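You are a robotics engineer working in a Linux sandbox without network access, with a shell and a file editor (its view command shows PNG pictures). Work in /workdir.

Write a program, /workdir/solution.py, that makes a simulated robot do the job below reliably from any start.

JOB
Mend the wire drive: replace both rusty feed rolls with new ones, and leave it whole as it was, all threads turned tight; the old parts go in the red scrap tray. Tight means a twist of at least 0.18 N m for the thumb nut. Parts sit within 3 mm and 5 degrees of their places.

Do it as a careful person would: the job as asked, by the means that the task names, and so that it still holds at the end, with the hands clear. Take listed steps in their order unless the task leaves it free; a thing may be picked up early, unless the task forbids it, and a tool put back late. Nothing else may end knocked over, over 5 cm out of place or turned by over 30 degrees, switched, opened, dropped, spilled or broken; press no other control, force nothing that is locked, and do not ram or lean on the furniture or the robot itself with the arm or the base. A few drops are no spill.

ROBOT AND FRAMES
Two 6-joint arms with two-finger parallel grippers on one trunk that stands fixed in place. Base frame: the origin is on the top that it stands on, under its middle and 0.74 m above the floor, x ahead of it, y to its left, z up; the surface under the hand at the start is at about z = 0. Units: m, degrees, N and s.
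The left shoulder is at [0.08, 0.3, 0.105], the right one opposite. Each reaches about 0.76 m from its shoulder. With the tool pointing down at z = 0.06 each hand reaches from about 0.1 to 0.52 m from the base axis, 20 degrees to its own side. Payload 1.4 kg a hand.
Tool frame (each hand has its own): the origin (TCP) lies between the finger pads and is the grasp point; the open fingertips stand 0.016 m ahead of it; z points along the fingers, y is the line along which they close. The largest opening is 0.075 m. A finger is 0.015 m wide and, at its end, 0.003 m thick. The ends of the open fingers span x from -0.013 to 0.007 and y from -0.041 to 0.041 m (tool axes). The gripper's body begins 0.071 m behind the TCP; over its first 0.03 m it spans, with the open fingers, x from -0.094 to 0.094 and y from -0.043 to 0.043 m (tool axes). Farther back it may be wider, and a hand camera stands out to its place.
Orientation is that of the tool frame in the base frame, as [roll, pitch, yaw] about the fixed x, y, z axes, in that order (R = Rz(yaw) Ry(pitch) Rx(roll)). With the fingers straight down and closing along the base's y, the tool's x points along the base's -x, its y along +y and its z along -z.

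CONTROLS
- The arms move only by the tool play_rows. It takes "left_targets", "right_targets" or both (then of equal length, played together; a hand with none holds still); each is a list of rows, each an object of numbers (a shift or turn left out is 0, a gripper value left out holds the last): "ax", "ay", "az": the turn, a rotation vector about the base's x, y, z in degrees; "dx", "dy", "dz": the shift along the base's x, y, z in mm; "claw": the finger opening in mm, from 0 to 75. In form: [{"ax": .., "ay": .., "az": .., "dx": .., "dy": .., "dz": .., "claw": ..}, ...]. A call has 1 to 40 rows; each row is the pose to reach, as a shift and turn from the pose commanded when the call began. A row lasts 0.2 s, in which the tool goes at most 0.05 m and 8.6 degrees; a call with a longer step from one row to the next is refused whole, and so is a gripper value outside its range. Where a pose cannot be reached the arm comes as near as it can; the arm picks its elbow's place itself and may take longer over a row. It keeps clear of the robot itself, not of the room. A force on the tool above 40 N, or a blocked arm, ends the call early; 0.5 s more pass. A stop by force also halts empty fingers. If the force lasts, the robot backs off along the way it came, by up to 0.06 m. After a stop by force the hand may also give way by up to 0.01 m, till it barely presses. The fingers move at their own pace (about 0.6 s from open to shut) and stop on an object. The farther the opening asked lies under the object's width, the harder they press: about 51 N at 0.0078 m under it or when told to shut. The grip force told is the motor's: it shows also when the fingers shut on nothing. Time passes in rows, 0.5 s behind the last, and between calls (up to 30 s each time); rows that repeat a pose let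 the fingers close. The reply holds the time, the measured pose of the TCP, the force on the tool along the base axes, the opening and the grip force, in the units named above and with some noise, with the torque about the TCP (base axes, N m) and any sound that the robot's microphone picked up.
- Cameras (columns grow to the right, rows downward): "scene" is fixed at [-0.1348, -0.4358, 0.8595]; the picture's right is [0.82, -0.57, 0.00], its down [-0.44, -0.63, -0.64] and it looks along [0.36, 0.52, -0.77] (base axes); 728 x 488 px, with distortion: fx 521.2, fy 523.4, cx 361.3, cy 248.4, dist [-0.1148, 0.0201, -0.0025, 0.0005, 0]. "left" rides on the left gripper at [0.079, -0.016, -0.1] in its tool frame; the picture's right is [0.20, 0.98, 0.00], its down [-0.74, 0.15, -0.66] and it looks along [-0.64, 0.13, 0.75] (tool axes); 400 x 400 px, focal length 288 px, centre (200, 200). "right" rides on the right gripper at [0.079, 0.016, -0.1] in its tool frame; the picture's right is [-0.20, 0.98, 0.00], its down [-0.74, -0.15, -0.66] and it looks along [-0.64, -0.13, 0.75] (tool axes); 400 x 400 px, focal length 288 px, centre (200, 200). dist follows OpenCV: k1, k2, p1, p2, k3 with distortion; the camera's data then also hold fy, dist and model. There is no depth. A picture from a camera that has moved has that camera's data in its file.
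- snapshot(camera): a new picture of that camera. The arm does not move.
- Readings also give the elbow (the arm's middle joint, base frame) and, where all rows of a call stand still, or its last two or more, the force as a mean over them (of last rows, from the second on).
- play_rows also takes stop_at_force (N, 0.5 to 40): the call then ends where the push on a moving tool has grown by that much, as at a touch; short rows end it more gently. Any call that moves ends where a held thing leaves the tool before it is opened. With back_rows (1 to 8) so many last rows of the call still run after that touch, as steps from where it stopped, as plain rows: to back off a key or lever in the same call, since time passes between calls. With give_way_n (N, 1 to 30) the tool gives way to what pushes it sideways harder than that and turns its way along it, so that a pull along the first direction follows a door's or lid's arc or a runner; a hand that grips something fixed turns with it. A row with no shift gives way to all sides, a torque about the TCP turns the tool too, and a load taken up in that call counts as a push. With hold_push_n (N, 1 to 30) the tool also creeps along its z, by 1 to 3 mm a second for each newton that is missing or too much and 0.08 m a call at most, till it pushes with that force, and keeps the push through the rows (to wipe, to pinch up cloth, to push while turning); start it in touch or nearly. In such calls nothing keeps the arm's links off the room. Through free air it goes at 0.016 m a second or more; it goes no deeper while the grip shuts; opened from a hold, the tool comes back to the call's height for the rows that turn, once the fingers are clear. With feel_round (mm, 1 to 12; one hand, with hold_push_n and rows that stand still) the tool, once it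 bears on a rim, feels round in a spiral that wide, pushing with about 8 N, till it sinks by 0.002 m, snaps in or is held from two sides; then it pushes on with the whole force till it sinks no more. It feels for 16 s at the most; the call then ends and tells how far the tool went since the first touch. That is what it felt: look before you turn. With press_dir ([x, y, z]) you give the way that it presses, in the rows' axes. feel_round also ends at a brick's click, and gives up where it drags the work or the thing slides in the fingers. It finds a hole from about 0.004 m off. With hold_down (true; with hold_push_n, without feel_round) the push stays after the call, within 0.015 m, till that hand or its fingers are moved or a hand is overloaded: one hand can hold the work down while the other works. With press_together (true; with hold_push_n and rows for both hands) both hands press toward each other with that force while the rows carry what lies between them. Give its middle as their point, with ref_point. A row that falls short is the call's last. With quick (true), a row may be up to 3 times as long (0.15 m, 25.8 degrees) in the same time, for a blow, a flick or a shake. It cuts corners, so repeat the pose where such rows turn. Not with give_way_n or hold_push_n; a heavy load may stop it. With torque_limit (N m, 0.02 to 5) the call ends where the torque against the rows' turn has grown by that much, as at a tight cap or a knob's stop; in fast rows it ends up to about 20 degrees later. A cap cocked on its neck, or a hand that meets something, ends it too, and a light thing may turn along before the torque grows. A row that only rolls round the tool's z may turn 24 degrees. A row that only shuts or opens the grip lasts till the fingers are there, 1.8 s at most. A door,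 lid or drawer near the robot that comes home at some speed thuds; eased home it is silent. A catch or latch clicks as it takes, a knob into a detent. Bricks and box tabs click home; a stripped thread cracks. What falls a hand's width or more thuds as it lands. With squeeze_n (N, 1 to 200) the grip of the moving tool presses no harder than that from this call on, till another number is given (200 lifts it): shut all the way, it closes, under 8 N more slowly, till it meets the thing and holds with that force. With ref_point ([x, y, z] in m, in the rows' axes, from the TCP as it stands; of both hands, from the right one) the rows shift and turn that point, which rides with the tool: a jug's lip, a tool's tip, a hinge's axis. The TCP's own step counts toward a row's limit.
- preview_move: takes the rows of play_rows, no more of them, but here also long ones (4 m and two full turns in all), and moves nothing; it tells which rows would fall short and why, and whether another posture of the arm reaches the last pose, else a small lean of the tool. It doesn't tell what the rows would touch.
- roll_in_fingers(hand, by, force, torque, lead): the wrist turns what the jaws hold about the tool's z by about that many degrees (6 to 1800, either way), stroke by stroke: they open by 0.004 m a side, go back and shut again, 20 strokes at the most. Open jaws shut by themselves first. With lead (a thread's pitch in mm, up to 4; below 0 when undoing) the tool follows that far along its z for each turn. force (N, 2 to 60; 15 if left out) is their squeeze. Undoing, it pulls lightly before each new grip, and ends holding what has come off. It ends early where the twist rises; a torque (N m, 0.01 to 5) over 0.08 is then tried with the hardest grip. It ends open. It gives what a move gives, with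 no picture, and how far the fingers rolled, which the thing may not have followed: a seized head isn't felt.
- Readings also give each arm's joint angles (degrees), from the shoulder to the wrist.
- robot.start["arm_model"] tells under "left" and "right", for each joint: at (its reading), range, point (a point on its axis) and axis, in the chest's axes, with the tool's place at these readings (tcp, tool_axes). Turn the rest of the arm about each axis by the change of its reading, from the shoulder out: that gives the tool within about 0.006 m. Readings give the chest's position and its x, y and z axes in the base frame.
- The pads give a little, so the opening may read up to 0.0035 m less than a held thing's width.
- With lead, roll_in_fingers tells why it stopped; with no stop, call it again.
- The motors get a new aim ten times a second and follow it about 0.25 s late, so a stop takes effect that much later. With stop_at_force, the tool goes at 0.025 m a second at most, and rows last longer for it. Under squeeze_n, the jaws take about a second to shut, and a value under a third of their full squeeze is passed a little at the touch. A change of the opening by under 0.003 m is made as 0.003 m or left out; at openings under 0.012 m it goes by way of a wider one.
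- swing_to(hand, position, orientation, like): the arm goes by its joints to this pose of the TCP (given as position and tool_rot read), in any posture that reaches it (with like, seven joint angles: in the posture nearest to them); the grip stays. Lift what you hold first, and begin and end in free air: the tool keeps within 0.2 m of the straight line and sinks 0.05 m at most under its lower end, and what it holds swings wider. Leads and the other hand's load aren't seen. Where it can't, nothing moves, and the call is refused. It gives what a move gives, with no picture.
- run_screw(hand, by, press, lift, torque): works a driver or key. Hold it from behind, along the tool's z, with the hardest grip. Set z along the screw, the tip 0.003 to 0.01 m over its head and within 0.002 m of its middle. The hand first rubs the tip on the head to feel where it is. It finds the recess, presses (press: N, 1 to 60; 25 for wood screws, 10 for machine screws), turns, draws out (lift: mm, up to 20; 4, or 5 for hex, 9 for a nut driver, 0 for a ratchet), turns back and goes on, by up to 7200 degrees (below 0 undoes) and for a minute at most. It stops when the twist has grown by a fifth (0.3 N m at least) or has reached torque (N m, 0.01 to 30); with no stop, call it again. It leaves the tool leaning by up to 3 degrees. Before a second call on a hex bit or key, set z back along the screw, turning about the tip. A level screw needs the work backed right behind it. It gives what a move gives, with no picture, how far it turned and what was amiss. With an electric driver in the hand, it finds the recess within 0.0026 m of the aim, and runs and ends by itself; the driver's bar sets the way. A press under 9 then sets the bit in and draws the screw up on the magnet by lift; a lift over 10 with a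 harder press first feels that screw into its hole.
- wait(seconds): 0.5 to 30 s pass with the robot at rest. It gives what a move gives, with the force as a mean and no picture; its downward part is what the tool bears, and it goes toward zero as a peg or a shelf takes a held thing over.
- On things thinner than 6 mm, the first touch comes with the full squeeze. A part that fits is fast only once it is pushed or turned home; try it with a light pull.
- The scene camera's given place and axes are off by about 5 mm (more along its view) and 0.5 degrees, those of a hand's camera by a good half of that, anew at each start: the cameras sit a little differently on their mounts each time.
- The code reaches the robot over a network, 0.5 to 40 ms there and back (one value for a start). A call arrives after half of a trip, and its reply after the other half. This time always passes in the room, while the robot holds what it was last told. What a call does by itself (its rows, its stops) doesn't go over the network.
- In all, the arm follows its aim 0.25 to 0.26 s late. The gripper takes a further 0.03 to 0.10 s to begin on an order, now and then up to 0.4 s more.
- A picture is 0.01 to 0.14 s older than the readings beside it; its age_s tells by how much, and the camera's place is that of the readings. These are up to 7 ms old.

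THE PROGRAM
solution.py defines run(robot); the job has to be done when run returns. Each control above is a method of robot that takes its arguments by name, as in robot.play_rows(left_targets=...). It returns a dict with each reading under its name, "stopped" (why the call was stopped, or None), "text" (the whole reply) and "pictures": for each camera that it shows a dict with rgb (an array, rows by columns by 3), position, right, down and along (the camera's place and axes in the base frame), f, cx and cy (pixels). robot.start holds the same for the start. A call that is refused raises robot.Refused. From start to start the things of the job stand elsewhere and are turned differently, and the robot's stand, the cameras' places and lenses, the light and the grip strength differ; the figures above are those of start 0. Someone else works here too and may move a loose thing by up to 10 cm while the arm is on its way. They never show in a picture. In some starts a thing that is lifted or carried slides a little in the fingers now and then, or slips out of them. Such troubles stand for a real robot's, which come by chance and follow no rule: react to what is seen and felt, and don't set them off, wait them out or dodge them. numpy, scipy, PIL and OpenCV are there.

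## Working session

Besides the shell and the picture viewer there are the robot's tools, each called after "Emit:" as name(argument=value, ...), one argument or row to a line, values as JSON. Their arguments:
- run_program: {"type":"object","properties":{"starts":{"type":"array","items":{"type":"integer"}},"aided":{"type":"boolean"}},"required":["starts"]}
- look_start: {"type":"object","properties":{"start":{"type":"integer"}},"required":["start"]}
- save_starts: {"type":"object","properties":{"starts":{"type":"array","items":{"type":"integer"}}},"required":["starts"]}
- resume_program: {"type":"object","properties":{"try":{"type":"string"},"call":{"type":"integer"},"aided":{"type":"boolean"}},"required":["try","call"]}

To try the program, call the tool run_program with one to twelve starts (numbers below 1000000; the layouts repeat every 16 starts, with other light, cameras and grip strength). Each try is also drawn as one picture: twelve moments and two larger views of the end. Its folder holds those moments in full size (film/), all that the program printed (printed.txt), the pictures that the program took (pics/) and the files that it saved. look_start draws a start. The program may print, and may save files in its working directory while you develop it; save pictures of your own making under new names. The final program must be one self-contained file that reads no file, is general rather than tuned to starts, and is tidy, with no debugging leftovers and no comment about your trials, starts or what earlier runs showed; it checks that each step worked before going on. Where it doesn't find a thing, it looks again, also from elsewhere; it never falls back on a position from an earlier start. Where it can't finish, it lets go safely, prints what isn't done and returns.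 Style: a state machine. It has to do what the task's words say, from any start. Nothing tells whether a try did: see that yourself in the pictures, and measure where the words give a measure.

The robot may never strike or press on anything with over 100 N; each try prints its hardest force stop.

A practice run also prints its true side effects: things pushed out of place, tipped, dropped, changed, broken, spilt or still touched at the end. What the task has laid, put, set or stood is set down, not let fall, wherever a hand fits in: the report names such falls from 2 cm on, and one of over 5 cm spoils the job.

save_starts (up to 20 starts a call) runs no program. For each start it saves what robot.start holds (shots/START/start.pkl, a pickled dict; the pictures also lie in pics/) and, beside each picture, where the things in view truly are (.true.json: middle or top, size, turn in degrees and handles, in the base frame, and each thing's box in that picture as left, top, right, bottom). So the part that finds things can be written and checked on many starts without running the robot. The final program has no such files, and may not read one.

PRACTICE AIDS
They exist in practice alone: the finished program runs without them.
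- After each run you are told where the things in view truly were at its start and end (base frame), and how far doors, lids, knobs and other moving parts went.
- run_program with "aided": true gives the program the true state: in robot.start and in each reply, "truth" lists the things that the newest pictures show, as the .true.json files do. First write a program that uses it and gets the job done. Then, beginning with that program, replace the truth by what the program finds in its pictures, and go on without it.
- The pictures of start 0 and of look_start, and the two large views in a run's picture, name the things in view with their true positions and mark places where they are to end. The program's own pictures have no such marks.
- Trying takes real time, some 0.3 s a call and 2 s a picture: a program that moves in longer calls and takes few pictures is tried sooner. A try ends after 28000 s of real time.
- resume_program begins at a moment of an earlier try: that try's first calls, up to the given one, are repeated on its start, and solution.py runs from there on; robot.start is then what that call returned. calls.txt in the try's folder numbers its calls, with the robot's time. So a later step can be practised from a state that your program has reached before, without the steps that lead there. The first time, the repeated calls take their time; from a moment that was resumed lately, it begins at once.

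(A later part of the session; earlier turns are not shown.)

View /workdir/runs/028_start114/film.png

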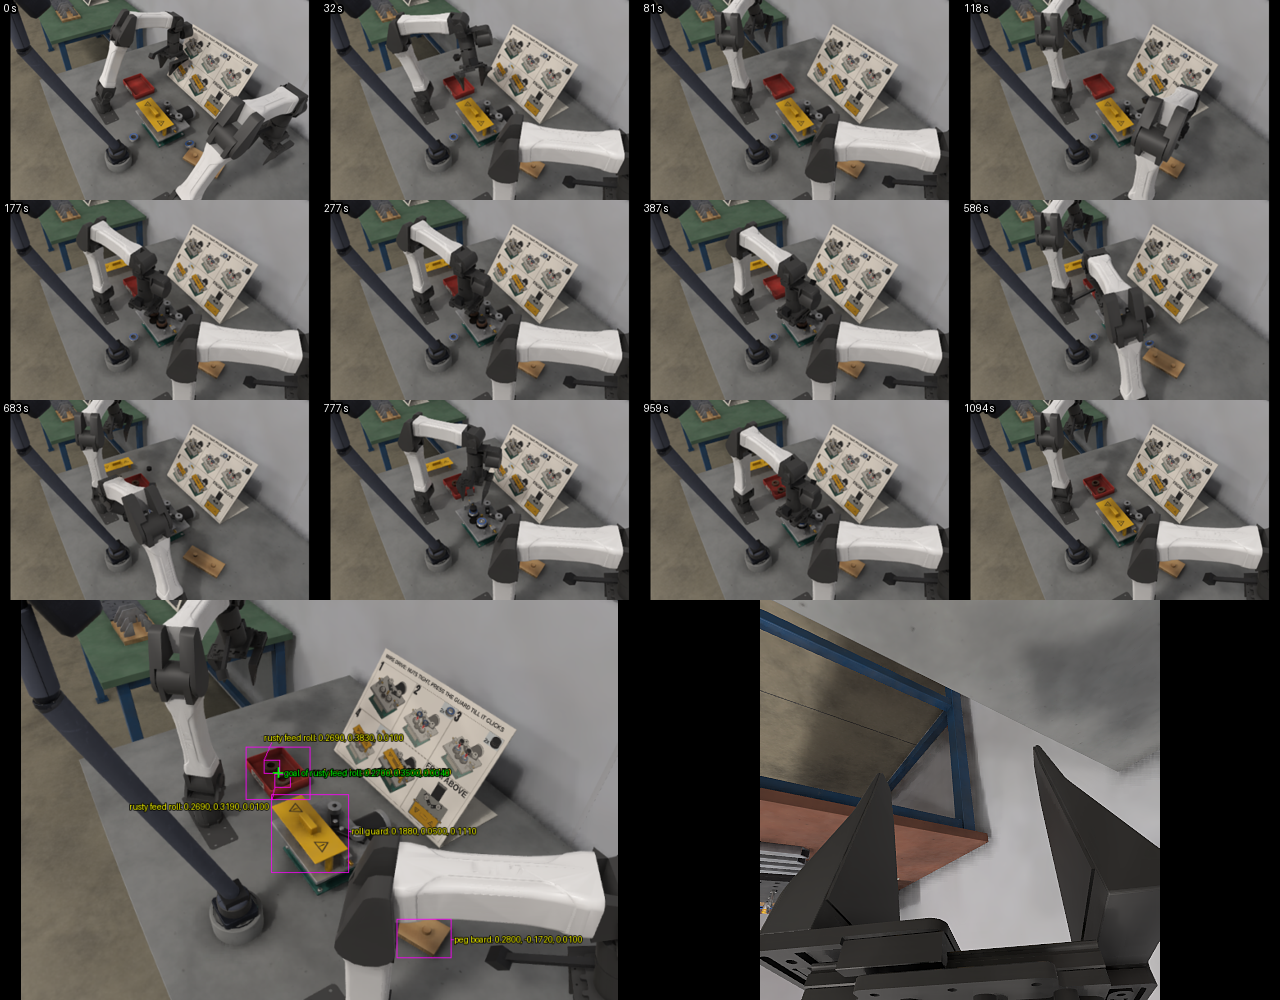

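```bash
cd /workdir; ls; wc -l src/*; ls runs | tail -15
```

```text
dev
pics
runs
shots
solution.py
src
src_v1
src_v2
start0
   108 src/00_head.py
   117 src/10_solids.py
    94 src/15_parts.py
   317 src/20_vision.py
   121 src/25_fallen.py
   125 src/30_hand.py
   285 src/40_arm.py
    75 src/45_plan.py
   256 src/50_world.py
   400 src/55_hands.py
   202 src/58_fit.py
   247 src/60_job.py
  2347 total
027_start69
027_start71
027_start72
028_start100
028_start101
028_start102
028_start103
028_start104
028_start105
028_start106
028_start107
028_start108
028_start112
028_start113
028_start114
```

```bash
cd /workdir; cat src/60_job*
```

```text
# ---------------------------------------------------------------------------
# The job
# ---------------------------------------------------------------------------

class State(enum.Enum):
    PREPARE = enum.auto()
    FIND_DRIVE = enum.auto()
    FIND_PARTS = enum.auto()
    CLEAR_DRIVE = enum.auto()
    GUARD_OFF = enum.auto()
    NUT_OFF = enum.auto()
    SCRAP_ROLL = enum.auto()
    ROLL_ON = enum.auto()
    NUT_ON = enum.auto()
    TIGHTEN = enum.auto()
    GUARD_ON = enum.auto()
    PRESS_GUARD = enum.auto()
    INSPECT = enum.auto()
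    RECOVER = enum.auto()
    PUT_ASIDE = enum.auto()
    GIVE_UP = enum.auto()
    REPORT = enum.auto()
    DONE = enum.auto()


class Job:
    """The state machine.  Each state is the method of its name, and gives the next state."""

    TRIES = 8
    SEARCHES = 3

    def __init__(self, robot):
        self.robot = robot
        self.cell = Cell(robot)
        self.hands = Fitter(self.cell)
        self.guard, self.tray = self.cell.all(GUARD, TRAY)
        self.troubles = dict.fromkeys(State, 0)
        self.vain_searches = 0
        self.state = State.PREPARE

    def run(self):
        while self.state is not State.DONE:
            checkpoint(self)  # DBG
            try:
                self.state = getattr(self, self.state.name.lower())()
            except (Trouble, self.robot.Refused) as trouble:
                print("%s: %s" % (self.state.name, trouble))
                note("TROUBLE", self.state.name, trouble)  # DBG
                self.troubles[self.state] += 1
                self.state = State.RECOVER if self.troubles[self.state] < self.TRIES else State.GIVE_UP

    def seated(self, kind):
        return {thing.seat: thing for thing in self.cell.all(kind) if thing.seat is not None}

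    def loose(self, kind):
        return [thing for thing in self.cell.all(kind) if thing.seat is None]

    def slack(self, kind):
        return [thing for thing in self.seated(kind).values() if not thing.fast]

    def is_scrapped(self, roll):
        """Whether a roll lies in the tray, or lay there when it was last made out."""
        T = roll.last_seen if roll in self.cell.missing(OLD_ROLL) and not roll.fallen else roll.T
        if T is None or self.tray.T is None:
            return False
        return (np.abs(apply(inv(self.tray.T) @ T, OLD_ROLL.middle)) < [0.045, 0.065, 0.036]).all()

    def wanted(self):
        """The things to be searched for, the largest first."""
        missing = [thing for thing in self.cell.missing(TRAY, *PARTS)
                   if thing.kind is not OLD_ROLL or not self.is_scrapped(thing)]
        return sorted(missing, key=lambda thing: -thing.kind.radius)

    def in_the_way(self):
        return [thing for thing in self.cell.all(GUARD, NUT, NEW_ROLL) if thing.in_the_way]

    def next_step(self):
        cell = self.cell
        if cell.drive is None:
            return State.FIND_DRIVE
        if self.wanted():
            return State.FIND_PARTS
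        if any(arm.held for arm in cell.arms):
            return State.PUT_ASIDE
        if self.in_the_way():
            return State.CLEAR_DRIVE
        if self.seated(OLD_ROLL) and self.seated(GUARD):
            return State.GUARD_OFF
        if set(self.seated(NUT)) & set(self.seated(OLD_ROLL)):
            return State.NUT_OFF
        if not all(self.is_scrapped(roll) for roll in cell.all(OLD_ROLL)):
            return State.SCRAP_ROLL
        if self.loose(NEW_ROLL) or self.slack(NEW_ROLL):
            return State.ROLL_ON
        if self.slack(NUT):
            return State.TIGHTEN
        if self.loose(NUT):
            return State.NUT_ON
        if self.loose(GUARD):
            return State.GUARD_ON
        return State.INSPECT if self.guard.fast else State.PRESS_GUARD

    def prepare(self):
        for arm in self.cell.arms:
            mount, agreement = measure_mount(Picture(self.robot.start["pictures"][arm.side]), arm.side, arm.width)
            if agreement > 0.5:
                arm.mount = mount
        return State.FIND_DRIVE

    def find_drive(self):
        cell, hands = self.cell, self.hands
        for arm in cell.arms:
            hands.travel(arm, hands.rest_pose(arm))
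        if not any(cell.drive is not None for _ in hands.sweep(GUARD, GUARD_SEAT * MM + GUARD.top, [0.25, 0])):
            return self.searched_in_vain("wire drive")
        for arm in sorted(cell.arms, key=lambda arm: arm is not hands.working):
            middle = apply(cell.drive, [0.02, 0, 0.1])
            for off in (0, 50, -50):
                hands.view(middle, [arm], [self.guard], heading(middle - arm.foot) + off)
        return self.next_step()

    def find_parts(self):
        """If a thing is nowhere to be seen, the guard may cover it.  A lost rusty roll does not hold up the rest."""
        cell, thing = self.cell, self.wanted()[0]
        if self.hands.find(thing):
            return self.next_step()
        thing.fallen = False
        if thing.kind is OLD_ROLL and self.vain_searches:
            cell.things.remove(thing)
            return self.next_step()
        if self.guard.T is not None and not self.vain_searches and not any(arm.held for arm in cell.arms):
            self.hands.move(self.guard, self.hands.seating(GUARD, 0))
        return self.searched_in_vain(thing.kind.name)

    def searched_in_vain(self, name):
        print("the %s is nowhere to be seen" % name)
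        self.vain_searches += 1
        return self.next_step() if self.vain_searches < self.SEARCHES else State.GIVE_UP

    def clear_drive(self):
        thing = self.in_the_way()[0]
        self.hands.move(thing, self.hands.seating(GUARD, 0) if thing is self.guard else None)
        return self.next_step()

    def guard_off(self):
        use = self.hands.seating(GUARD, 0)
        self.hands.park(self.hands.take(self.guard, use), use)
        return self.next_step()

    def nut_off(self):
        seat = min(set(self.seated(NUT)) & set(self.seated(OLD_ROLL)))
        arm = self.hands.unscrew(self.seated(NUT)[seat])
        self.hands.park(arm, self.hands.seating(NUT, seat))
        return self.next_step()

    def scrap_roll(self):
        cell, hands, tray = self.cell, self.hands, self.tray
        roll = min((roll for roll in cell.all(OLD_ROLL) if not self.is_scrapped(roll)), key=lambda roll: roll.seat is not None)
        others = [(other.last_seen if other.T is None else other.T)[:3, 3]
                  for other in cell.all(OLD_ROLL) if self.is_scrapped(other)]
        spot = max((pose([0, y, 0.004]) for y in (-0.03, 0.03)),
                   key=lambda T: sum(gap((tray.T @ T)[:3, 3], other) for other in others))
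        place = cell.resting(tray) @ spot
        arm = hands.take(roll, lambda arm, lean: hands.placing(arm, OLD_ROLL, grasp(OLD_ROLL, 0, lean), place)[0])
        Z = hands.placing(arm, OLD_ROLL, arm.grip, place)[1]

        def where():
            if tray.T is None or gap((tray.T @ spot)[:3, 3], place[:3, 3]) > 0.02:
                raise Trouble("the scrap tray is not where it was")
            return tray.T @ spot @ Z

        hands.set_down(arm, where)
        return self.next_step()

    def roll_on(self):
        hands = self.hands
        roll = (self.slack(NEW_ROLL) + self.loose(NEW_ROLL))[0]
        free = {0, 1} - set(self.seated(NEW_ROLL))
        seat = roll.seat if roll.seat is not None else min(free)
        hands.put_on(hands.take(roll, hands.seating(NEW_ROLL, seat)), seat)
        return self.next_step()

    def nut_on(self):
        hands = self.hands
        seat = min({0, 1} - set(self.seated(NUT)))
        foot = hands.stroke(seat)[0].foot
        nut = min(self.loose(NUT), key=lambda nut: gap(nut.T[:3, 3], foot))
        hands.screw_on(hands.take(nut, hands.seating(NUT, seat)), seat)
        return self.next_step()

    def tighten(self):
        self.hands.tighten(self.slack(NUT)[0])
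        return self.next_step()

    def guard_on(self):
        self.hands.put_on(self.hands.take(self.guard, self.hands.seating(GUARD, 0)), 0)
        return self.next_step()

    def press_guard(self):
        self.guard.fast = any(self.hands.press_home(self.guard, off) for off in (0.0, 0.016, -0.016))
        if not self.guard.fast:
            self.guard_on()
            raise Trouble("the guard did not click home and was put on anew")
        return self.next_step()

    def inspect(self):
        cell, hands = self.cell, self.hands
        hands.view(self.tray.T[:3, 3], but=[self.tray] + cell.all(OLD_ROLL))
        for roll in cell.missing(OLD_ROLL):
            roll.fallen = True
            hands.find(roll)
        if self.next_step() is not State.INSPECT:
            raise Trouble("the scrap is not as it was left")
        hands.rest()
        return State.REPORT

    def recover(self):
        if self.hands.working:
            self.hands.back_off(self.hands.working)
        return self.next_step()

    def put_aside(self):
        for arm in self.cell.arms:
            if arm.held:
                self.hands.park(arm)
        return self.next_step()

    def give_up(self):
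        for step in (self.recover, self.put_aside, self.hands.rest):
            try:
                step()
            except (Trouble, self.robot.Refused) as trouble:
                print("GIVE_UP: %s" % trouble)
        return State.REPORT

    def report(self):
        counts = {"rusty rolls in the tray": (sum(self.is_scrapped(roll) for roll in self.cell.all(OLD_ROLL)), 2),
                  "new rolls on their shafts": (sum(roll.fast for roll in self.cell.all(NEW_ROLL)), 2),
                  "thumb nuts tight": (sum(nut.fast for nut in self.cell.all(NUT)), 2),
                  "guard clicked home": (self.guard.fast, 1)}
        for name, (done, due) in counts.items():
            print("%s: %s, %d of %d" % ("done" if done == due else "NOT DONE", name, done, due))
        return State.DONE


def run(robot):
    Job(robot).run()
```

```bash
cd /workdir; cat src/55_hands*
```

```text
# ---------------------------------------------------------------------------
# Moving about, searching, taking and setting down
# ---------------------------------------------------------------------------

GRID = np.array([(x, y, 0.0) for x in np.arange(0.06, 0.53, 0.04) for y in np.arange(-0.6, 0.61, 0.04)])
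AROUND = np.array([(x, y, 0.0) for x in (-1, 1) for y in (-1, 1)])
OPEN = 0.075
SQUEEZE = 50


class Hands:
    """Works with one arm at a time; the other rests aside."""

    def __init__(self, cell):
        self.cell = cell
        self.working = None

    def rest_pose(self, arm):
        yaw = 45 * np.sign(arm.foot[1])
        return pose(arm.foot + turn_z(yaw) @ [0.28, 0, 0.22], downward(yaw, 20))

    def rest(self):
        if self.working:
            self.travel(self.working, self.rest_pose(self.working))
        self.working = None

    def travel(self, arm, goal, opening=None):
        if self.working is not arm:
            self.rest()
        self.working = arm
        arm.forget_aim()
        hull = hand_hull(arm.mount, max(arm.width, opening or 0))
        if arm.held:
            hull = np.vstack([hull, apply(inv(arm.grip), arm.held.kind.hull)])
        end, aside = arm.solve([goal, self.rest_pose(arm)], arm.chain.home)[0]
        for stops in ([arm.posture, end], [arm.posture, aside, end]):
            legs = [find_way(arm, a, b, hull, self.cell.obstacles()) for a, b in zip(stops, stops[1:])]
            if all(leg is not None for leg in legs):
                return arm.play(np.vstack(legs), claw=opening)
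        raise Trouble("there is no free way for the %s hand" % arm.side)

    # Searching

    def view(self, point, arms=None, but=(), side=None):
        """Looks at a point, toward the heading side if one is given.  Gives the arm and its picture."""
        best = (np.inf, None, None)
        for arm in arms or self.cell.arms:
            goals, costs = [], []
            for yaw, lean, distance in itertools.product(range(0, 360, 20), (-15, 0, 15, 30), (0.2, 0.25, 0.32)):
                axes = downward(yaw, lean)
                ray = axes @ arm.mount[:3, :3] @ unit(np.array([0, -0.3, 1]))
                goals.append(pose(point - distance * ray - axes @ arm.mount[:3, 3], axes))
                costs.append(8 * distance + lean / 40 + (0 if side is None else abs(wrap(yaw - side)) / 20))
            goals, costs = np.array(goals), np.array(costs) + 0.5 * (arm is not self.working)
            for near in point + 0.01 * (UP + AROUND):
                costs += 2.5 * (cast(self.cell.solids(but), near, (goals @ arm.mount)[:, :3, 3] - near)[0] < 1)
            costs += self.cell.rate(arm, goals, OPEN, margin=0.02) + np.where(goals[:, 2, 3] < 0.075, np.inf, 0)
            if costs.min() < best[0]:
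                best = (costs.min(), arm, goals[costs.argmin()])
        if best[1] is None:
            return None, None
        self.travel(best[1], best[2], None if best[1].held else OPEN)
        return best[1], self.cell.look(best[1])

    def sweep(self, kind, height, near, first=()):
        """Looks wherever the kind's colour has shown, then all over the bench from the point near outward.

        Yields the arm and its picture at each stop.
        """
        cell = self.cell
        self.rest()
        hints, tried = [*first, *cell.overview(kind, height)], []
        unseen = np.array(sorted(GRID + height * UP, key=lambda point: gap(point, near)))
        unseen = unseen[np.all([s.distance(unseen) > 0 for s in cell.solids() + cell.furniture], axis=0)]
        cell.glimpses = []
        while len(unseen):
            hints = [point for seen, point in cell.glimpses if seen is kind] + hints
            hints = [p for p in hints if cell.is_new(kind, p) and all(gap(p, q) > 0.02 for q in tried)]
            cell.glimpses = []
            point, unseen = (hints[0], unseen) if hints else (unseen[0], unseen[1:])
            tried.append(point)
            note("search", kind.name, point / MM, len(hints), len(unseen))  # DBG
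            arm, picture = self.view(point)
            if arm:
                if len(unseen):
                    unseen = unseen[~np.all([cell.visible(arm, picture, unseen + 0.02 * d) for d in AROUND], axis=0)]
                yield arm, picture

    def examine(self, thing, point):
        """Looks at a patch from three sides.  If it is the missing thing, that is found."""
        cell, kind = self.cell, thing.kind
        arms, side, sights = None, None, []
        for off in (70, -70, 0):
            arm, picture = self.view(point, arms, side=side)
            if arm is None or thing.T is not None:
                return
            sights.append(cell.sight(arm, picture, kind))
            if arms is None:
                arms, front = [arm], heading(arm.pose[:3, 1]) - 90
                nearby = [blob for blob in sights[0].blobs() if gap(blob, point) < 0.02 + kind.radius]
                point = min(nearby, key=lambda blob: gap(blob, point), default=point)
            side = front + off
        T = recognise(sights, kind, point, [(cell.drive @ seat)[:3, 3] for seat in NUT.seats])
        if T is not None and cell.is_new(kind, apply(T, kind.middle)):
            cell.found(thing, T)

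    def find(self, thing):
        """Searches for a missing thing, first under the place where it was last seen.  True if it is found."""
        cell, kind = self.cell, thing.kind
        count, examined = len(cell.missing(kind)), []
        lost = thing.last_seen is not None and kind in PARTS
        near = flat((cell.drive if thing.last_seen is None else thing.last_seen)[:3, 3])
        under = near + (0.3 - cast(cell.solids() + [BENCH], near + 0.3 * UP, -UP[None])[0][0] + kind.top / 2) * UP
        for arm, picture in self.sweep(kind, kind.top, near, [under] if lost else []):
            for point in sorted(cell.sight(arm, picture, kind).blobs() if lost else [], key=lambda p: gap(p, near)):
                if (len(cell.missing(kind)) == count and on_bench(point) and cell.is_new(kind, point)
                        and all(gap(point, other) > 0.02 for other in examined)):
                    examined.append(point)
                    self.examine(thing, point)
            if len(cell.missing(kind)) < count:
                return True
        return False

    # Taking

    def choose_grip(self, thing, options):
        """The best arm and grip for a thing, from options (arm, cost, grips).

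        Grips that roll the hand, those from which the camera can't see the thing, and those tried in vain, are shunned.
        """
        cell, kind, T = self.cell, thing.kind, self.cell.resting(thing)
        top = flat(apply(T, kind.middle)) + (apply(T, kind.hull)[:, 2].max() + 1 * MM) * UP
        best = (np.inf, None, None)
        for arm, cost, grips in options:
            grips = np.array([grip for grip in grips if (T @ grip)[2, 2] < -0.64 and abs((T @ grip)[2, 1]) < 0.6])
            if cost < best[0] and len(grips):
                goals = T @ grips
                costs = cost + (goals[:, 2, 1] / 0.25) ** 2 + cell.rate(arm, goals, span(kind, grips[0]) + SLACK, [thing])
                costs += 3 * (cast(cell.solids([thing]), top, (goals @ arm.mount)[:, :3, 3] + 0.03 * UP - top)[0] < 1)
                for hand, goal in thing.tried:
                    apart = np.linalg.norm((goals - goal) * [1.5, 1.5, 1.5, 30], axis=(1, 2))
                    costs += 4 * (hand is arm) * np.exp(-apart ** 2)
                if costs.min() < best[0]:
                    best = (costs.min(), arm, grips[costs.argmin()])
        note("grip for", kind.name, best[0], best[1] and (best[1].side, "rel lean %.0f" % angle_between(best[2][:3, 2], -UP), "world lean %.0f" % angle_between((T @ best[2])[:3, 2], -UP), "heading %.0f" % (heading((T @ best[2])[:3, 1]) - 90), span(kind, best[2])))  # DBG
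        return best[1:]

    def hover(self, arm, where, offset, tolerance):
        """Brings the tool to that offset from where(), looking and correcting till it is there."""
        for _ in range(5):
            arm.line(shifted(where(), offset))
            if arm.lag[2] > 0.012:
                raise Trouble("something is in the way of the %s hand" % arm.side)
            arm.steady(tolerance / 2)
            self.cell.look(arm)
            error = where()[:3, 3] + offset - arm.pose[:3, 3]
            note("hover error", error / MM, angle_between(where()[:3, 2], arm.pose[:3, 2]))  # DBG
            if np.linalg.norm(error * [1, 1, 0.5]) < tolerance:
                return
        if np.linalg.norm(error * [1, 1, 0.5]) > 2 * tolerance:
            raise Trouble("the %s hand does not get to its place" % arm.side)

    def reach_for(self, thing, arm, grip):
        """Brings the open fingers round a thing, from above and square to the line along which they close."""
        cell, kind = self.cell, thing.kind
        first = cell.pose_of(thing)
        goal, arm.span = first @ grip, span(kind, grip)
        thing.tried.append((arm, goal))

        def where():
            T = cell.pose_of(thing)
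            if T is None or gap(T[:3, 3], first[:3, 3]) > 0.015:
                raise Trouble("the %s is not where it was" % kind.name)
            if kind is not GUARD:
                T = pose(T[:3, 3], turn_between(first[:3, 2], T[:3, 2]) @ first[:3, :3])
            resting = shifted(T @ grip, (cell.resting(thing) - T)[:3, 3])
            if clearance(resting[None], hand_hull(arm.mount, arm.span + SLACK), cell.obstacles([thing]))[0][0] < -3 * MM:
                raise Trouble("there is less room round the %s than it seemed" % kind.name)
            return T @ grip

        away = unit(UP - goal[2, 1] * goal[:3, 1])
        clear = apply(first, kind.hull)[:, 2].max() - apply(goal, TIP_CORNERS)[:, 2].min() + 6 * MM
        stops = np.array([shifted(goal, clear * away + more * UP) for more in np.arange(0.025, 0.15, 0.01)])
        room = clearance(stops, hand_hull(arm.mount, OPEN), cell.obstacles([thing]))[0]
        self.travel(arm, stops[np.minimum(room, 6 * MM).argmax()], OPEN)
        cell.look(arm)
        if thing.T is not None and not thing.in_view or thing.seat is not None and not arm.sees_drive:
            raise Trouble("the %s can't be made out" % kind.name)
        arm.stay(claw=arm.span + SLACK)
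        self.hover(arm, where, clear * away, 1.5 * MM)
        arm.line(where(), 0.008)
        note("down lag", arm.lag / MM)  # DBG
        arm.steady(1 * MM, 1 * MM, 3)
        note("down lag then", arm.lag / MM)  # DBG
        if arm.lag[2] > 4 * MM:
            raise Trouble("the fingers do not get down beside the %s" % kind.name)

    def close_on(self, arm, thing):
        arm.stay(claw=0, squeeze_n=SQUEEZE)
        arm.stay(2)
        if not arm.grips:
            note("width", arm.width)  # DBG
            raise Trouble("the fingers did not get the %s" % thing.kind.name)

    def comes_off(self, arm):
        """Pulls lightly on the gripped part.  If it stays, the pull is taken off again."""
        level = arm.pose[2, 3]
        arm.shift(9 * MM * UP)
        note("pull from z %.1f" % (level / MM), "rose %.1f" % ((arm.pose[2, 3] - level) / MM), "lag", arm.lag / MM, arm.width)  # DBG
        if arm.pose[2, 3] - level > 2.5 * MM:
            return True
        arm.shift(-9 * MM * UP)
        return False

    def lift(self, arm, thing, height, grip):
        """Lifts the gripped thing straight up.  A round thing's frame is turned to face the hand."""
        yaw = min(thing.kind.yaws, key=lambda yaw: abs(wrap(heading(grip[:3, 1]) - 90 - yaw)))
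        arm.held, arm.grip = thing, pose(axes=turn_z(-yaw)) @ grip
        thing.seat, thing.T, thing.rise, thing.tried = None, None, 0.0, []
        thing.fast = thing.in_the_way = False
        if arm.rise(height, 4 * MM) < height - 0.012:
            raise Trouble("the %s can't be lifted clear" % thing.kind.name)
        note("lifted lag", arm.lag / MM, arm.width)  # DBG
        self.cell.look(arm)

    def pick_up(self, thing, arm, grip):
        """Grips and lifts a thing.  A loose one that is not as it seemed will be looked at anew."""
        try:
            self.reach_for(thing, arm, grip)
            self.close_on(arm, thing)
        except Trouble:
            if thing.T is not None:
                thing.lose(thing.T)
            raise
        height = thing.kind.entry + 0.025 if thing.seat is not None or thing.in_the_way else 0.03
        self.lift(arm, thing, height, inv(self.cell.pose_of(thing)) @ arm.pose)

    def take(self, thing, use):
        """Takes a thing with a grip that suits its use; use(arm, lean) is the cost of that.

        If no such grip can be had, the thing is first laid where and how one can.
        """
        kind = thing.kind
        for _ in range(5):
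            arm, grip = self.choose_grip(thing, [
                (arm, use(arm, lean) + abs(lean - 10) / 50, [grasp(kind, yaw, lean) for yaw in kind.yaws])
                for arm, lean in itertools.product(self.cell.arms, kind.leans)])
            if arm:
                self.pick_up(thing, arm, grip)
                return arm
            self.move(thing, use)
            if self.cell.missing(kind) and not self.find(self.cell.missing(kind)[0]) or self.cell.pose_of(thing) is None:
                break
        raise Trouble("the %s can't be taken as it is needed" % kind.name)

    def move(self, thing, use=None):
        """Lays a thing on a free spot, as upright as can be.  If it is hemmed in, a neighbour is moved instead."""
        cell = self.cell
        middle = apply(cell.pose_of(thing), thing.kind.middle)
        apart = {other: min(s.distance(middle) for s in placed(other.kind.solids, other.T))
                 for other in cell.all(*PARTS) if other is not thing and other.T is not None}
        for mover in [thing] + sorted((other for other in apart if apart[other] < 0.07), key=apart.get):
            arm, grip = self.choose_grip(mover, [(arm, max(lean - 30, 0) / 10 + lean / 50, grips)
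                                                 for lean, grips in makeshift_grips(mover.kind) for arm in cell.arms])
            if arm:
                self.pick_up(mover, arm, grip)
                return self.park(arm, use if mover is thing else None)
        raise Trouble("no hand can get at the %s" % thing.kind.name)

    def back_off(self, arm):
        """Draws the hand up out of trouble, with its part if it still has that and the part comes free."""
        cell, thing = self.cell, arm.held
        T, arm.held = thing and cell.pose_of(thing), None
        arm.relax()
        if thing:
            arm.stay(3, claw=0)
            seats = [k for k, seat in enumerate(thing.kind.seats)
                     if np.linalg.norm((cell.drive @ seat - T)[:3, 3] * [1, 1, 0.4]) < 6 * MM]
            if arm.width < 5 * MM:
                thing.lose(T)
            elif seats and not self.comes_off(arm):
                thing.seat, thing.rise = seats[0], T[2, 3] - (cell.drive @ thing.kind.seats[seats[0]])[2, 3]
            else:
                arm.held, arm.span = thing, arm.width + 1 * MM
        if not arm.held:
            arm.stay(claw=min(arm.width + SLACK, OPEN))
        arm.rise(np.clip(0.2 - arm.pose[2, 3], 0.0, 0.04))
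        cell.look(arm)

    # Setting down

    def placing(self, arm, kind, grip, T, but=(), yaws=None):
        """The cost of the best turn in which a thing can be brought to T, and that turn."""
        turns = [pose(axes=turn_z(yaw)) for yaw in yaws or kind.yaws]
        costs = self.cell.rate(arm, [T @ Z @ grip for Z in turns], kind.opening, but)
        return costs.min(), turns[costs.argmin()]

    def lower(self, arm, depth, press=3 * MM, step=3 * MM):
        """Goes down till the tool trails its aim by press more than in free air.  False if it met nothing."""
        floor, free = arm.pose[2, 3] - depth, np.inf
        while arm.pose[2, 3] > floor:
            arm.shift(-step * UP)
            note("lower z %.1f" % (arm.pose[2, 3] / MM), "lag", arm.lag / MM, "F", arm.reply[arm.side + "_contact_force"])  # DBG
            free = min(free, arm.lag[2])
            if arm.lag[2] - free > press:
                return True
            if arm.lag[2] - free < 1 * MM:
                arm.correct(0.5 * MM, np.inf)
        return False

    def open_up(self, arm, kind):
        arm.stay(claw=arm.span + SLACK)
        arm.rise(kind.height - kind.tips_at + 0.015)

    def let_go(self, arm, seat=None):
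        """Takes the pressure off, opens the fingers and draws them up.  A thing set down askew will topple."""
        thing, T = arm.held, self.cell.pose_of(arm.held)
        arm.relax()
        thing.seat, thing.T = seat, T if seat is None else None
        if seat is None and tilt_of(T) > 20:
            thing.lose(T)
        arm.held = None
        self.open_up(arm, thing.kind)

    def set_down(self, arm, where):
        """Sets the held thing down at the pose where()."""
        self.travel(arm, shifted(where() @ arm.grip, 0.04 * UP))
        self.cell.look(arm)
        arm.line(shifted(where() @ arm.grip, 0.01 * UP))
        arm.steady(2 * MM)
        if not self.lower(arm, 0.025):
            raise Trouble("there is nothing to set the %s on" % arm.held.kind.name)
        note("set down at", self.cell.pose_of(arm.held)[:3, 3] / MM)  # DBG
        self.let_go(arm)
        self.cell.look(arm)

    def free_places(self, arm, kind):
        """Poses on the bench where a thing would lie free, x about away from the arm, and the cost of each."""
        cell = self.cell
        spots = np.vstack([GRID, GRID + [0.02, 0.02, 0]])
        places = np.array([pose(spot, turn_z(heading(spot - arm.foot) + off))
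                           for spot in spots if gap(spot, arm.foot) < 0.55 for off in (-95, -70, -35, 0, 35, 70, 95)])
        points = apply_all(places, kind.outline)
        room = np.min([s.distance(points).min(1) for s in cell.obstacles()[:-1]], axis=0)
        inside = np.minimum(0.6 - np.abs(points[..., 1]), np.minimum(points[..., 0] - 0.1, 0.5 - points[..., 0])).min(1)
        free = (room > 0.012) & (inside > 0) & (cell.behind(points) == 0)
        taken_here = np.linalg.norm((places[free, :3, 3] - arm.pose[:3, 3])[:, :2], axis=1) < kind.radius
        return places[free], 4 * np.exp(-room[free] / 0.035) + np.exp(-inside[free] / 0.04) + 4 * taken_here

    def stances(self, arm):
        """The ways in which the held thing could stand on a place, the hand facing along x; the most upright first."""
        kind = arm.held.kind
        yield pose(axes=turn_z(min((0, 180), key=lambda yaw: abs(wrap(heading(arm.grip[:3, 1]) - 90 - yaw)))))
        leaning = [pose(axes=downward(0, lean) @ arm.grip[:3, :3].T) for lean in (-40, -33, -25, -10, 10, 25, 35, 43)]
        for T in sorted(leaning, key=tilt_of):
            yield shifted(T, -flat(apply(T, kind.middle)) - apply(T, kind.hull)[:, 2].min() * UP)

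    def fetching(self, arm, places, fetchers):
        """The cost of taking the held thing up again from each place."""
        kind, costs = arm.held.kind, np.full(len(places), np.inf)
        for hand, lean, later in fetchers:
            turns = [0 if hand is arm or kind is GUARD else heading(T[:3, 3] - hand.foot) - heading(T[:3, 0])
                     for T in places]
            goals = [T @ grasp(kind, yaw, lean) for T, yaw in zip(places, turns)]
            costs = np.minimum(costs, later + self.cell.rate(hand, goals, kind.opening))
        return costs

    def choose_place(self, arm, use):
        """Where and how to lay the held thing so that it can be taken again for its use."""
        cell, kind = self.cell, arm.held.kind
        places, costs = self.free_places(arm, kind)
        fetchers = [(hand, lean, use(hand, lean)) for hand, lean in itertools.product(cell.arms, kind.leans)] if use else []
        fetchers = [fetcher for fetcher in fetchers if fetcher[2] < np.inf]
        reach = [np.linalg.norm(places[:, :3, 3] - hand.foot, axis=1) for hand, _, _ in fetchers or [(arm, 0, 0)]]
        for stance in self.stances(arm):
            if (stance @ arm.grip)[2, 2] < -0.6:
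                laying = costs + cell.rate(arm, places @ stance @ arm.grip, arm.span + SLACK, margin=-3 * MM)
                order = [k for k in np.argsort(laying + (np.min(reach, axis=0) / 0.4) ** 6) if laying[k] < np.inf]
                for some in np.array_split(order, len(order) // 200 + 1) if order else ():
                    later = self.fetching(arm, places[some] @ stance, fetchers) if fetchers and not tilt_of(stance) else 0
                    if (laying[some] + later).min() < np.inf:
                        return places[some[(laying[some] + later).argmin()]], stance
                if order:
                    return places[order[0]], stance
        raise Trouble("there is no free spot for the %s" % kind.name)

    def park(self, arm, use=None):
        """Sets the held thing down on a free spot."""
        cell, kind = self.cell, arm.held.kind
        place, stance = self.choose_place(arm, use)
        note("park", kind.name, place[:3, 3] / MM, heading(place[:3, 0]), "tilt %.0f" % tilt_of(stance))  # DBG

        def where():
            if min(s.distance(apply(place, kind.outline)).min() for s in cell.obstacles()[:-1]) < 4 * MM:
                raise Trouble("the spot for the %s is not free" % kind.name)
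            return place @ stance

        self.set_down(arm, where)
```

```bash
cd /workdir; cat src/58_fit* src/45_plan*
```

```text
# ---------------------------------------------------------------------------
# Work on the drive
# ---------------------------------------------------------------------------

PITCH = 1.25 * MM
THREAD = 6 * MM
# The hardest push on the guard (N), and how far beyond it the soft arm may be sent for that.
HARDEST, FARTHEST = 34.0, 0.1
CLICKS = {"snap", "click"}
# The twist of a nut (N m, beyond the wrist's friction): the one aimed at, and the least that will do.
FIRM, TIGHT = 0.36, 0.27


class Fitter(Hands):
    """Puts parts on their seats and turns the nuts."""

    def seating(self, kind, seat):
        """The cost of each way to grip a part that is to go on that seat."""
        T = self.cell.drive @ kind.seats[seat]
        but = [thing for thing in self.cell.all(kind) if thing.seat == seat]
        if kind is NUT:
            turner = self.stroke(seat)[0]
            return lambda arm, lean: 0.0 if arm is turner and not lean else np.inf
        return lambda arm, lean: self.placing(arm, kind, grasp(kind, 0, lean), T, but)[0]

    def line_up(self, arm, seat, yaws=None):
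        """Brings the held part just over its pin.  Gives where(), the tool's pose with the part seated."""
        cell, kind = self.cell, arm.held.kind
        Z = self.placing(arm, kind, arm.grip, cell.drive @ kind.seats[seat], yaws=yaws)[1]

        def where():
            return cell.drive @ kind.seats[seat] @ Z @ arm.grip

        self.travel(arm, shifted(where(), (kind.entry + 0.025) * UP))
        cell.look(arm)
        if not (arm.sees_drive and arm.held.in_view):
            raise Trouble("the %s can't be made out beside its seat" % kind.name)
        self.hover(arm, where, (kind.entry + 4 * MM) * UP, 0.8 * MM)
        return where

    def rub(self, arm, radius, spin):
        """Moves the tool round a small level circle, and turns it to and fro by spin."""
        start = arm.goal
        axis = apply(start, PINCH)
        arm.follow([shifted(turned_about(start, axis, turn_z(spin * np.sin(np.radians(a)))), turn_z(1.25 * a) @ [radius, 0, 0])
                    for a in range(30, 361, 30)] + [start])

    def slide_on(self, arm, where):
        """Lowers the held part down its pin, rubbing it round where it catches.  True if it gets to its seat."""
        kind = arm.held.kind
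        near = 4 * MM if kind is GUARD else 1.2 * MM
        self.lower(arm, 0.04, 5 * MM, 2 * MM)
        for radius in np.array([2, 3, 3, 4, 5]) * MM:
            note("left", (arm.pose[:3, 3] - where()[:3, 3]) / MM)  # DBG
            if arm.pose[2, 3] - where()[2, 3] < near:
                break
            begun = arm.pose[2, 3] - where()[2, 3] < kind.entry - 4 * MM
            arm.shift((arm.lag[2] - (11 if begun else 6) * MM) * UP)
            self.rub(arm, radius, 1.5 if kind is GUARD else 8)
            if arm.lag[2] < (9 if begun else 4.5) * MM:
                arm.relax()
                self.lower(arm, 0.04, 5 * MM, 2 * MM)
            self.cell.look(arm)
        return arm.pose[2, 3] - where()[2, 3] < near

    def put_on(self, arm, seat):
        """Puts the held roll or guard on its seat."""
        thing = arm.held
        for _ in range(3):
            where = self.line_up(arm, seat)
            arm.heard.clear()
            if self.slide_on(arm, where):
                self.let_go(arm, seat)
                thing.fast = thing.kind is not GUARD or bool(arm.heard & CLICKS)
                self.cell.look(arm)
                return
            arm.relax()
            arm.rise(where()[2, 3] + thing.kind.entry + 0.012 - arm.pose[2, 3])
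        raise Trouble("the %s does not go down on its seat" % thing.kind.name)

    def press_home(self, guard, off_centre):
        """Presses on the guard's handle with the shut fingertips, ever harder.  True once the latch is heard."""
        cell = self.cell
        spot = np.array([0, off_centre, GUARD.height])
        options = [(arm, touch(spot, yaw, lean))
                   for arm in cell.arms for yaw in range(-60, 61, 20) for lean in (0, 10, 20, 30)]
        costs = [cell.rate(arm, [cell.pose_of(guard) @ T], 0.0, [guard])[0] + angle_between(T[:3, 2], -UP) / 30
                 + 0.5 * (arm is not self.working) for arm, T in options]
        arm, T = options[int(np.argmin(costs))]
        note("press with", arm.side, min(costs), angle_between(T[:3, 2], -UP), heading(-T[:3, 0]))  # DBG

        def where():
            return cell.pose_of(guard) @ T

        self.travel(arm, shifted(where(), 0.025 * UP), OPEN)
        cell.look(arm)
        arm.stay(claw=0, squeeze_n=SQUEEZE)
        self.hover(arm, where, 8 * MM * UP, 1.5 * MM)
        arm.heard.clear()
        while (not arm.heard & CLICKS and arm.force[2] < HARDEST and arm.lag[2] < FARTHEST
               and arm.pose[2, 3] > where()[2, 3] - 0.012):
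            arm.shift(-3.5 * MM * UP)
            note("press", (arm.pose[:3, 3] - where()[:3, 3]) / MM, "lag", arm.lag / MM, arm.reply[arm.side + "_contact_force"], arm.torque)  # DBG
        note("snapped", arm.heard, arm.lag / MM)  # DBG
        arm.relax()
        arm.rise(0.025)
        return bool(arm.heard & CLICKS)

    # Nuts

    def stroke(self, seat):
        """The arm that turns the nut on that seat, and its yaws at the clockwise and the other end."""
        point = apply(self.cell.drive @ NUT.seats[seat] @ grasp(NUT, 0, 0), PINCH) + THREAD * UP
        yaws, options = np.arange(-100, 101, 5), []
        for arm in self.cell.arms:
            miss = arm.solve([arm.upright(point, yaw) for yaw in yaws], arm.chain.home)[1]
            for first, last in itertools.combinations(range(len(yaws)), 2):
                cost = miss[first:last + 1].max() / 0.003 + 100 / (yaws[last] - yaws[first]) + gap(arm.foot, point)
                options.append((cost, arm, yaws[first], yaws[last]))
        return min(options, key=lambda option: option[0])[1:]

    def on_seat(self, arm, seat, yaw):
        """An arm's yaw at a nut's seat, as a turn in the frame of that seat."""
        T = self.cell.drive @ NUT.seats[seat]
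        return heading(T[:3, 3] - arm.foot) + yaw - heading(T[:3, 0])

    def turn_back(self, arm, yaw):
        """Opens the fingers and turns the wrist back, centring it on the stud as the last stroke felt it."""
        arm.shift(0.4 * flat(arm.lag), claw=NUT.opening)
        arm.twist(yaw)
        arm.steady(1 * MM, 1 * MM, 3)

    def unscrew(self, nut):
        """Undoes the nut stroke by stroke, till it follows a light pull.  It ends in the hand."""
        arm, low, high = self.stroke(nut.seat)
        note("stroke", arm.side, low, high)  # DBG
        self.reach_for(nut, arm, grasp(NUT, self.on_seat(arm, nut.seat, low), 0))
        nut.fast = False
        for _ in range(8 * 360 // (high - low)):
            self.close_on(arm, nut)
            arm.twist(high, PITCH)
            nut.rise = min(THREAD, nut.rise + PITCH * (high - low) / 360)
            if self.comes_off(arm):
                self.lift(arm, nut, 0.02, grasp(NUT, 0, 0))
                return arm
            self.turn_back(arm, low)
        raise Trouble("a thumb nut does not come off")

    def screw_on(self, arm, seat):
        """Starts the held nut on its thread; a light pull tells whether it has caught."""
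        nut = arm.held
        _, low, high = self.stroke(seat)
        for _ in range(3):
            self.line_up(arm, seat, [self.on_seat(arm, seat, high)])
            self.lower(arm, 0.012, 4 * MM, 2 * MM)
            arm.twist(low, PITCH, torque_limit=0.25)
            arm.relax()
            if not self.comes_off(arm):
                self.let_go(arm, seat)
                nut.rise = THREAD - PITCH * (high - low) / 360
                return
            arm.shift(0.015 * UP)
        raise Trouble("a thumb nut does not catch its thread")

    def twist_on(self, arm, low, friction):
        """Turns the gripped nut on in small steps.  Gives the greatest twist felt at two steps running."""
        twists, borne = [0.0], 0.0
        nut_truth(arm)  # DBG
        while len(twists) < 24 and borne < FIRM and arm.yaw_of(arm.goal) > low + 3:
            arm.twist(arm.yaw_of(arm.goal) - 3, PITCH, 3)
            twists.append(arm.torque[2] - friction)
            borne = max(borne, min(twists[-2:]))
        note("twists", (np.array(twists) * 100).astype(int), "friction %.2f" % friction)  # DBG
        nut_truth(arm)  # DBG
        return borne

    def tighten(self, nut):
        """Runs the nut down stroke by stroke, and turns it on till the wrist feels a firm twist."""
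        arm, low, high = self.stroke(nut.seat)
        self.reach_for(nut, arm, grasp(NUT, self.on_seat(arm, nut.seat, high), 0))
        arm.twist(high - 6, step=3)
        frictions = [arm.torque[2]]
        for _ in range(9 * 360 // (high - low)):
            self.close_on(arm, nut)
            first = arm.yaw_of(arm.pose)
            arm.twist(low, PITCH * (nut.rise > 0), torque_limit=0.25)
            nut.rise -= PITCH * (first - arm.yaw_of(arm.pose)) / 360
            note("down stroke rise %.1f" % (nut.rise / MM), "lag", arm.lag / MM, arm.torque, arm.width)  # DBG
            if not arm.reply["stopped"]:
                frictions.append(arm.torque[2])
            elif self.twist_on(arm, low, np.median(frictions)) > TIGHT:
                arm.relax()
                self.open_up(arm, NUT)
                if nut.rise > THREAD / 2:
                    self.unscrew(nut)
                    raise Trouble("a thumb nut jammed on its thread")
                nut.rise, nut.fast = 0.0, True
                return
            self.turn_back(arm, high)
        raise Trouble("a thumb nut does not come tight")


# ---------------------------------------------------------------------------
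# Planning
# ---------------------------------------------------------------------------

def clearance(poses, hull, obstacles):
    """For each tool pose: the least room left beyond what is needed, and how cramped it is.

    More is needed far from the fingertips, and deep down beside a tall obstacle.
    """
    points = apply_all(poses, hull)
    needed = 0.06 * np.maximum(np.linalg.norm(hull - PINCH, axis=1) - 0.025, 0)
    least, cramped = np.ones(len(poses)), np.zeros(len(poses))
    low, high = points.min((0, 1)), points.max((0, 1))
    for solid in obstacles:
        middle = solid.frame[:3, 3]
        near = np.linalg.norm(solid.size) + 0.06
        if gap(np.clip(middle, low, high), middle) < near and low[2] < middle[2] + near:
            room = solid.distance(points) - needed - 0.06 * np.clip(middle[2] - points[..., 2], 0, 0.08)
            least = np.minimum(least, room.min(1))
            cramped += np.exp(-np.maximum(room, -0.01) / (0.003 + needed)).max(1) ** 2
    return least, np.sqrt(cramped)


def rate(arm, goals, hull, obstacles, margin=0.0):
    """The cost of each tool pose as a place to work and to rise from (inf if it won't do)."""
    goals = np.asarray(goals)
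    postures, miss = arm.solve(goals, arm.chain.home)
    cost = np.full(len(goals), np.inf)
    fits = np.flatnonzero(miss < 0.3 * MM)
    if len(fits):
        goals, postures = goals[fits], postures[fits]
        raised_miss = arm.solve(goals + np.pad(0.035 * UP[:, None], ((0, 1), (3, 0))), postures)[1]
        room, cramped = clearance(goals, hull, obstacles)
        joints = np.degrees(postures - arm.offsets)
        spare = np.minimum(joints - np.degrees(arm.chain.limits[0]), np.degrees(arm.chain.limits[1]) - joints)
        strain = (np.exp(-spare / 4).sum(1) + (np.maximum(joints[:, 2] - 90, 0) / 55) ** 4
                  + ((joints[:, 4] - 90) / 100) ** 2 + (joints[:, 5] / 200) ** 2)
        reach = np.linalg.norm((goals[:, :3, 3] - arm.foot)[:, :2], axis=1)
        total = 4 * cramped + strain + raised_miss / 0.007 + (reach / 0.45) ** 4
        cost[fits] = np.where((room > margin) & (raised_miss < 17 * MM), total, np.inf)
    return cost


def swing(a, b):
    n = int(np.ceil(np.degrees(np.abs(b - a).max()) / 6)) + 1
    return np.linspace(a, b, n + 1)[1:]


def find_way(arm, start, end, hull, obstacles):
    """Postures that lead from start to end: up, round by the joints, and down.  None if there is no room."""
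    ends = arm.chain.forward(np.array([start, end]))[0]

    def climb(k, height):
        rise = max(0.0, height - ends[k][2, 3])
        seed = (start, end)[k]
        return np.vstack([seed, arm.solve(between(ends[k], shifted(ends[k], rise * UP), 0.02), seed, 4.0)[0]])

    best = (np.inf, None)
    allowed = min(0.0, clearance(ends, hull, obstacles)[0].min() - 2 * MM)
    for height in (0.0, 0.07, 0.11, 0.15, 0.18, 0.21, 0.24):
        up, down = climb(0, height), climb(1, height)[::-1]
        turned = np.r_[up[-1, :5], down[0, 5]], np.r_[down[0, :5], up[-1, 5]]
        for via in (None,) + turned:
            across = swing(up[-1], down[0]) if via is None else np.vstack([swing(up[-1], via), swing(via, down[0])])
            way = np.vstack([up[1:], across, down[1:]])
            poses = arm.chain.forward(way)[0]
            room = clearance(poses, hull, obstacles)[0]
            travel = np.linalg.norm(np.diff(poses[:, :2, 3], axis=0, prepend=ends[:1, :2, 3]), axis=1)
            travel += 0.1 * np.abs(np.diff(way[:, 5], prepend=start[5]))
            cost = 0.002 * len(way) + 30 * travel @ np.exp(-np.maximum(room, -0.02) / 0.008)
            if room.min() > allowed and cost < best[0]:
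                best = (cost, way)
    return best[1]
```

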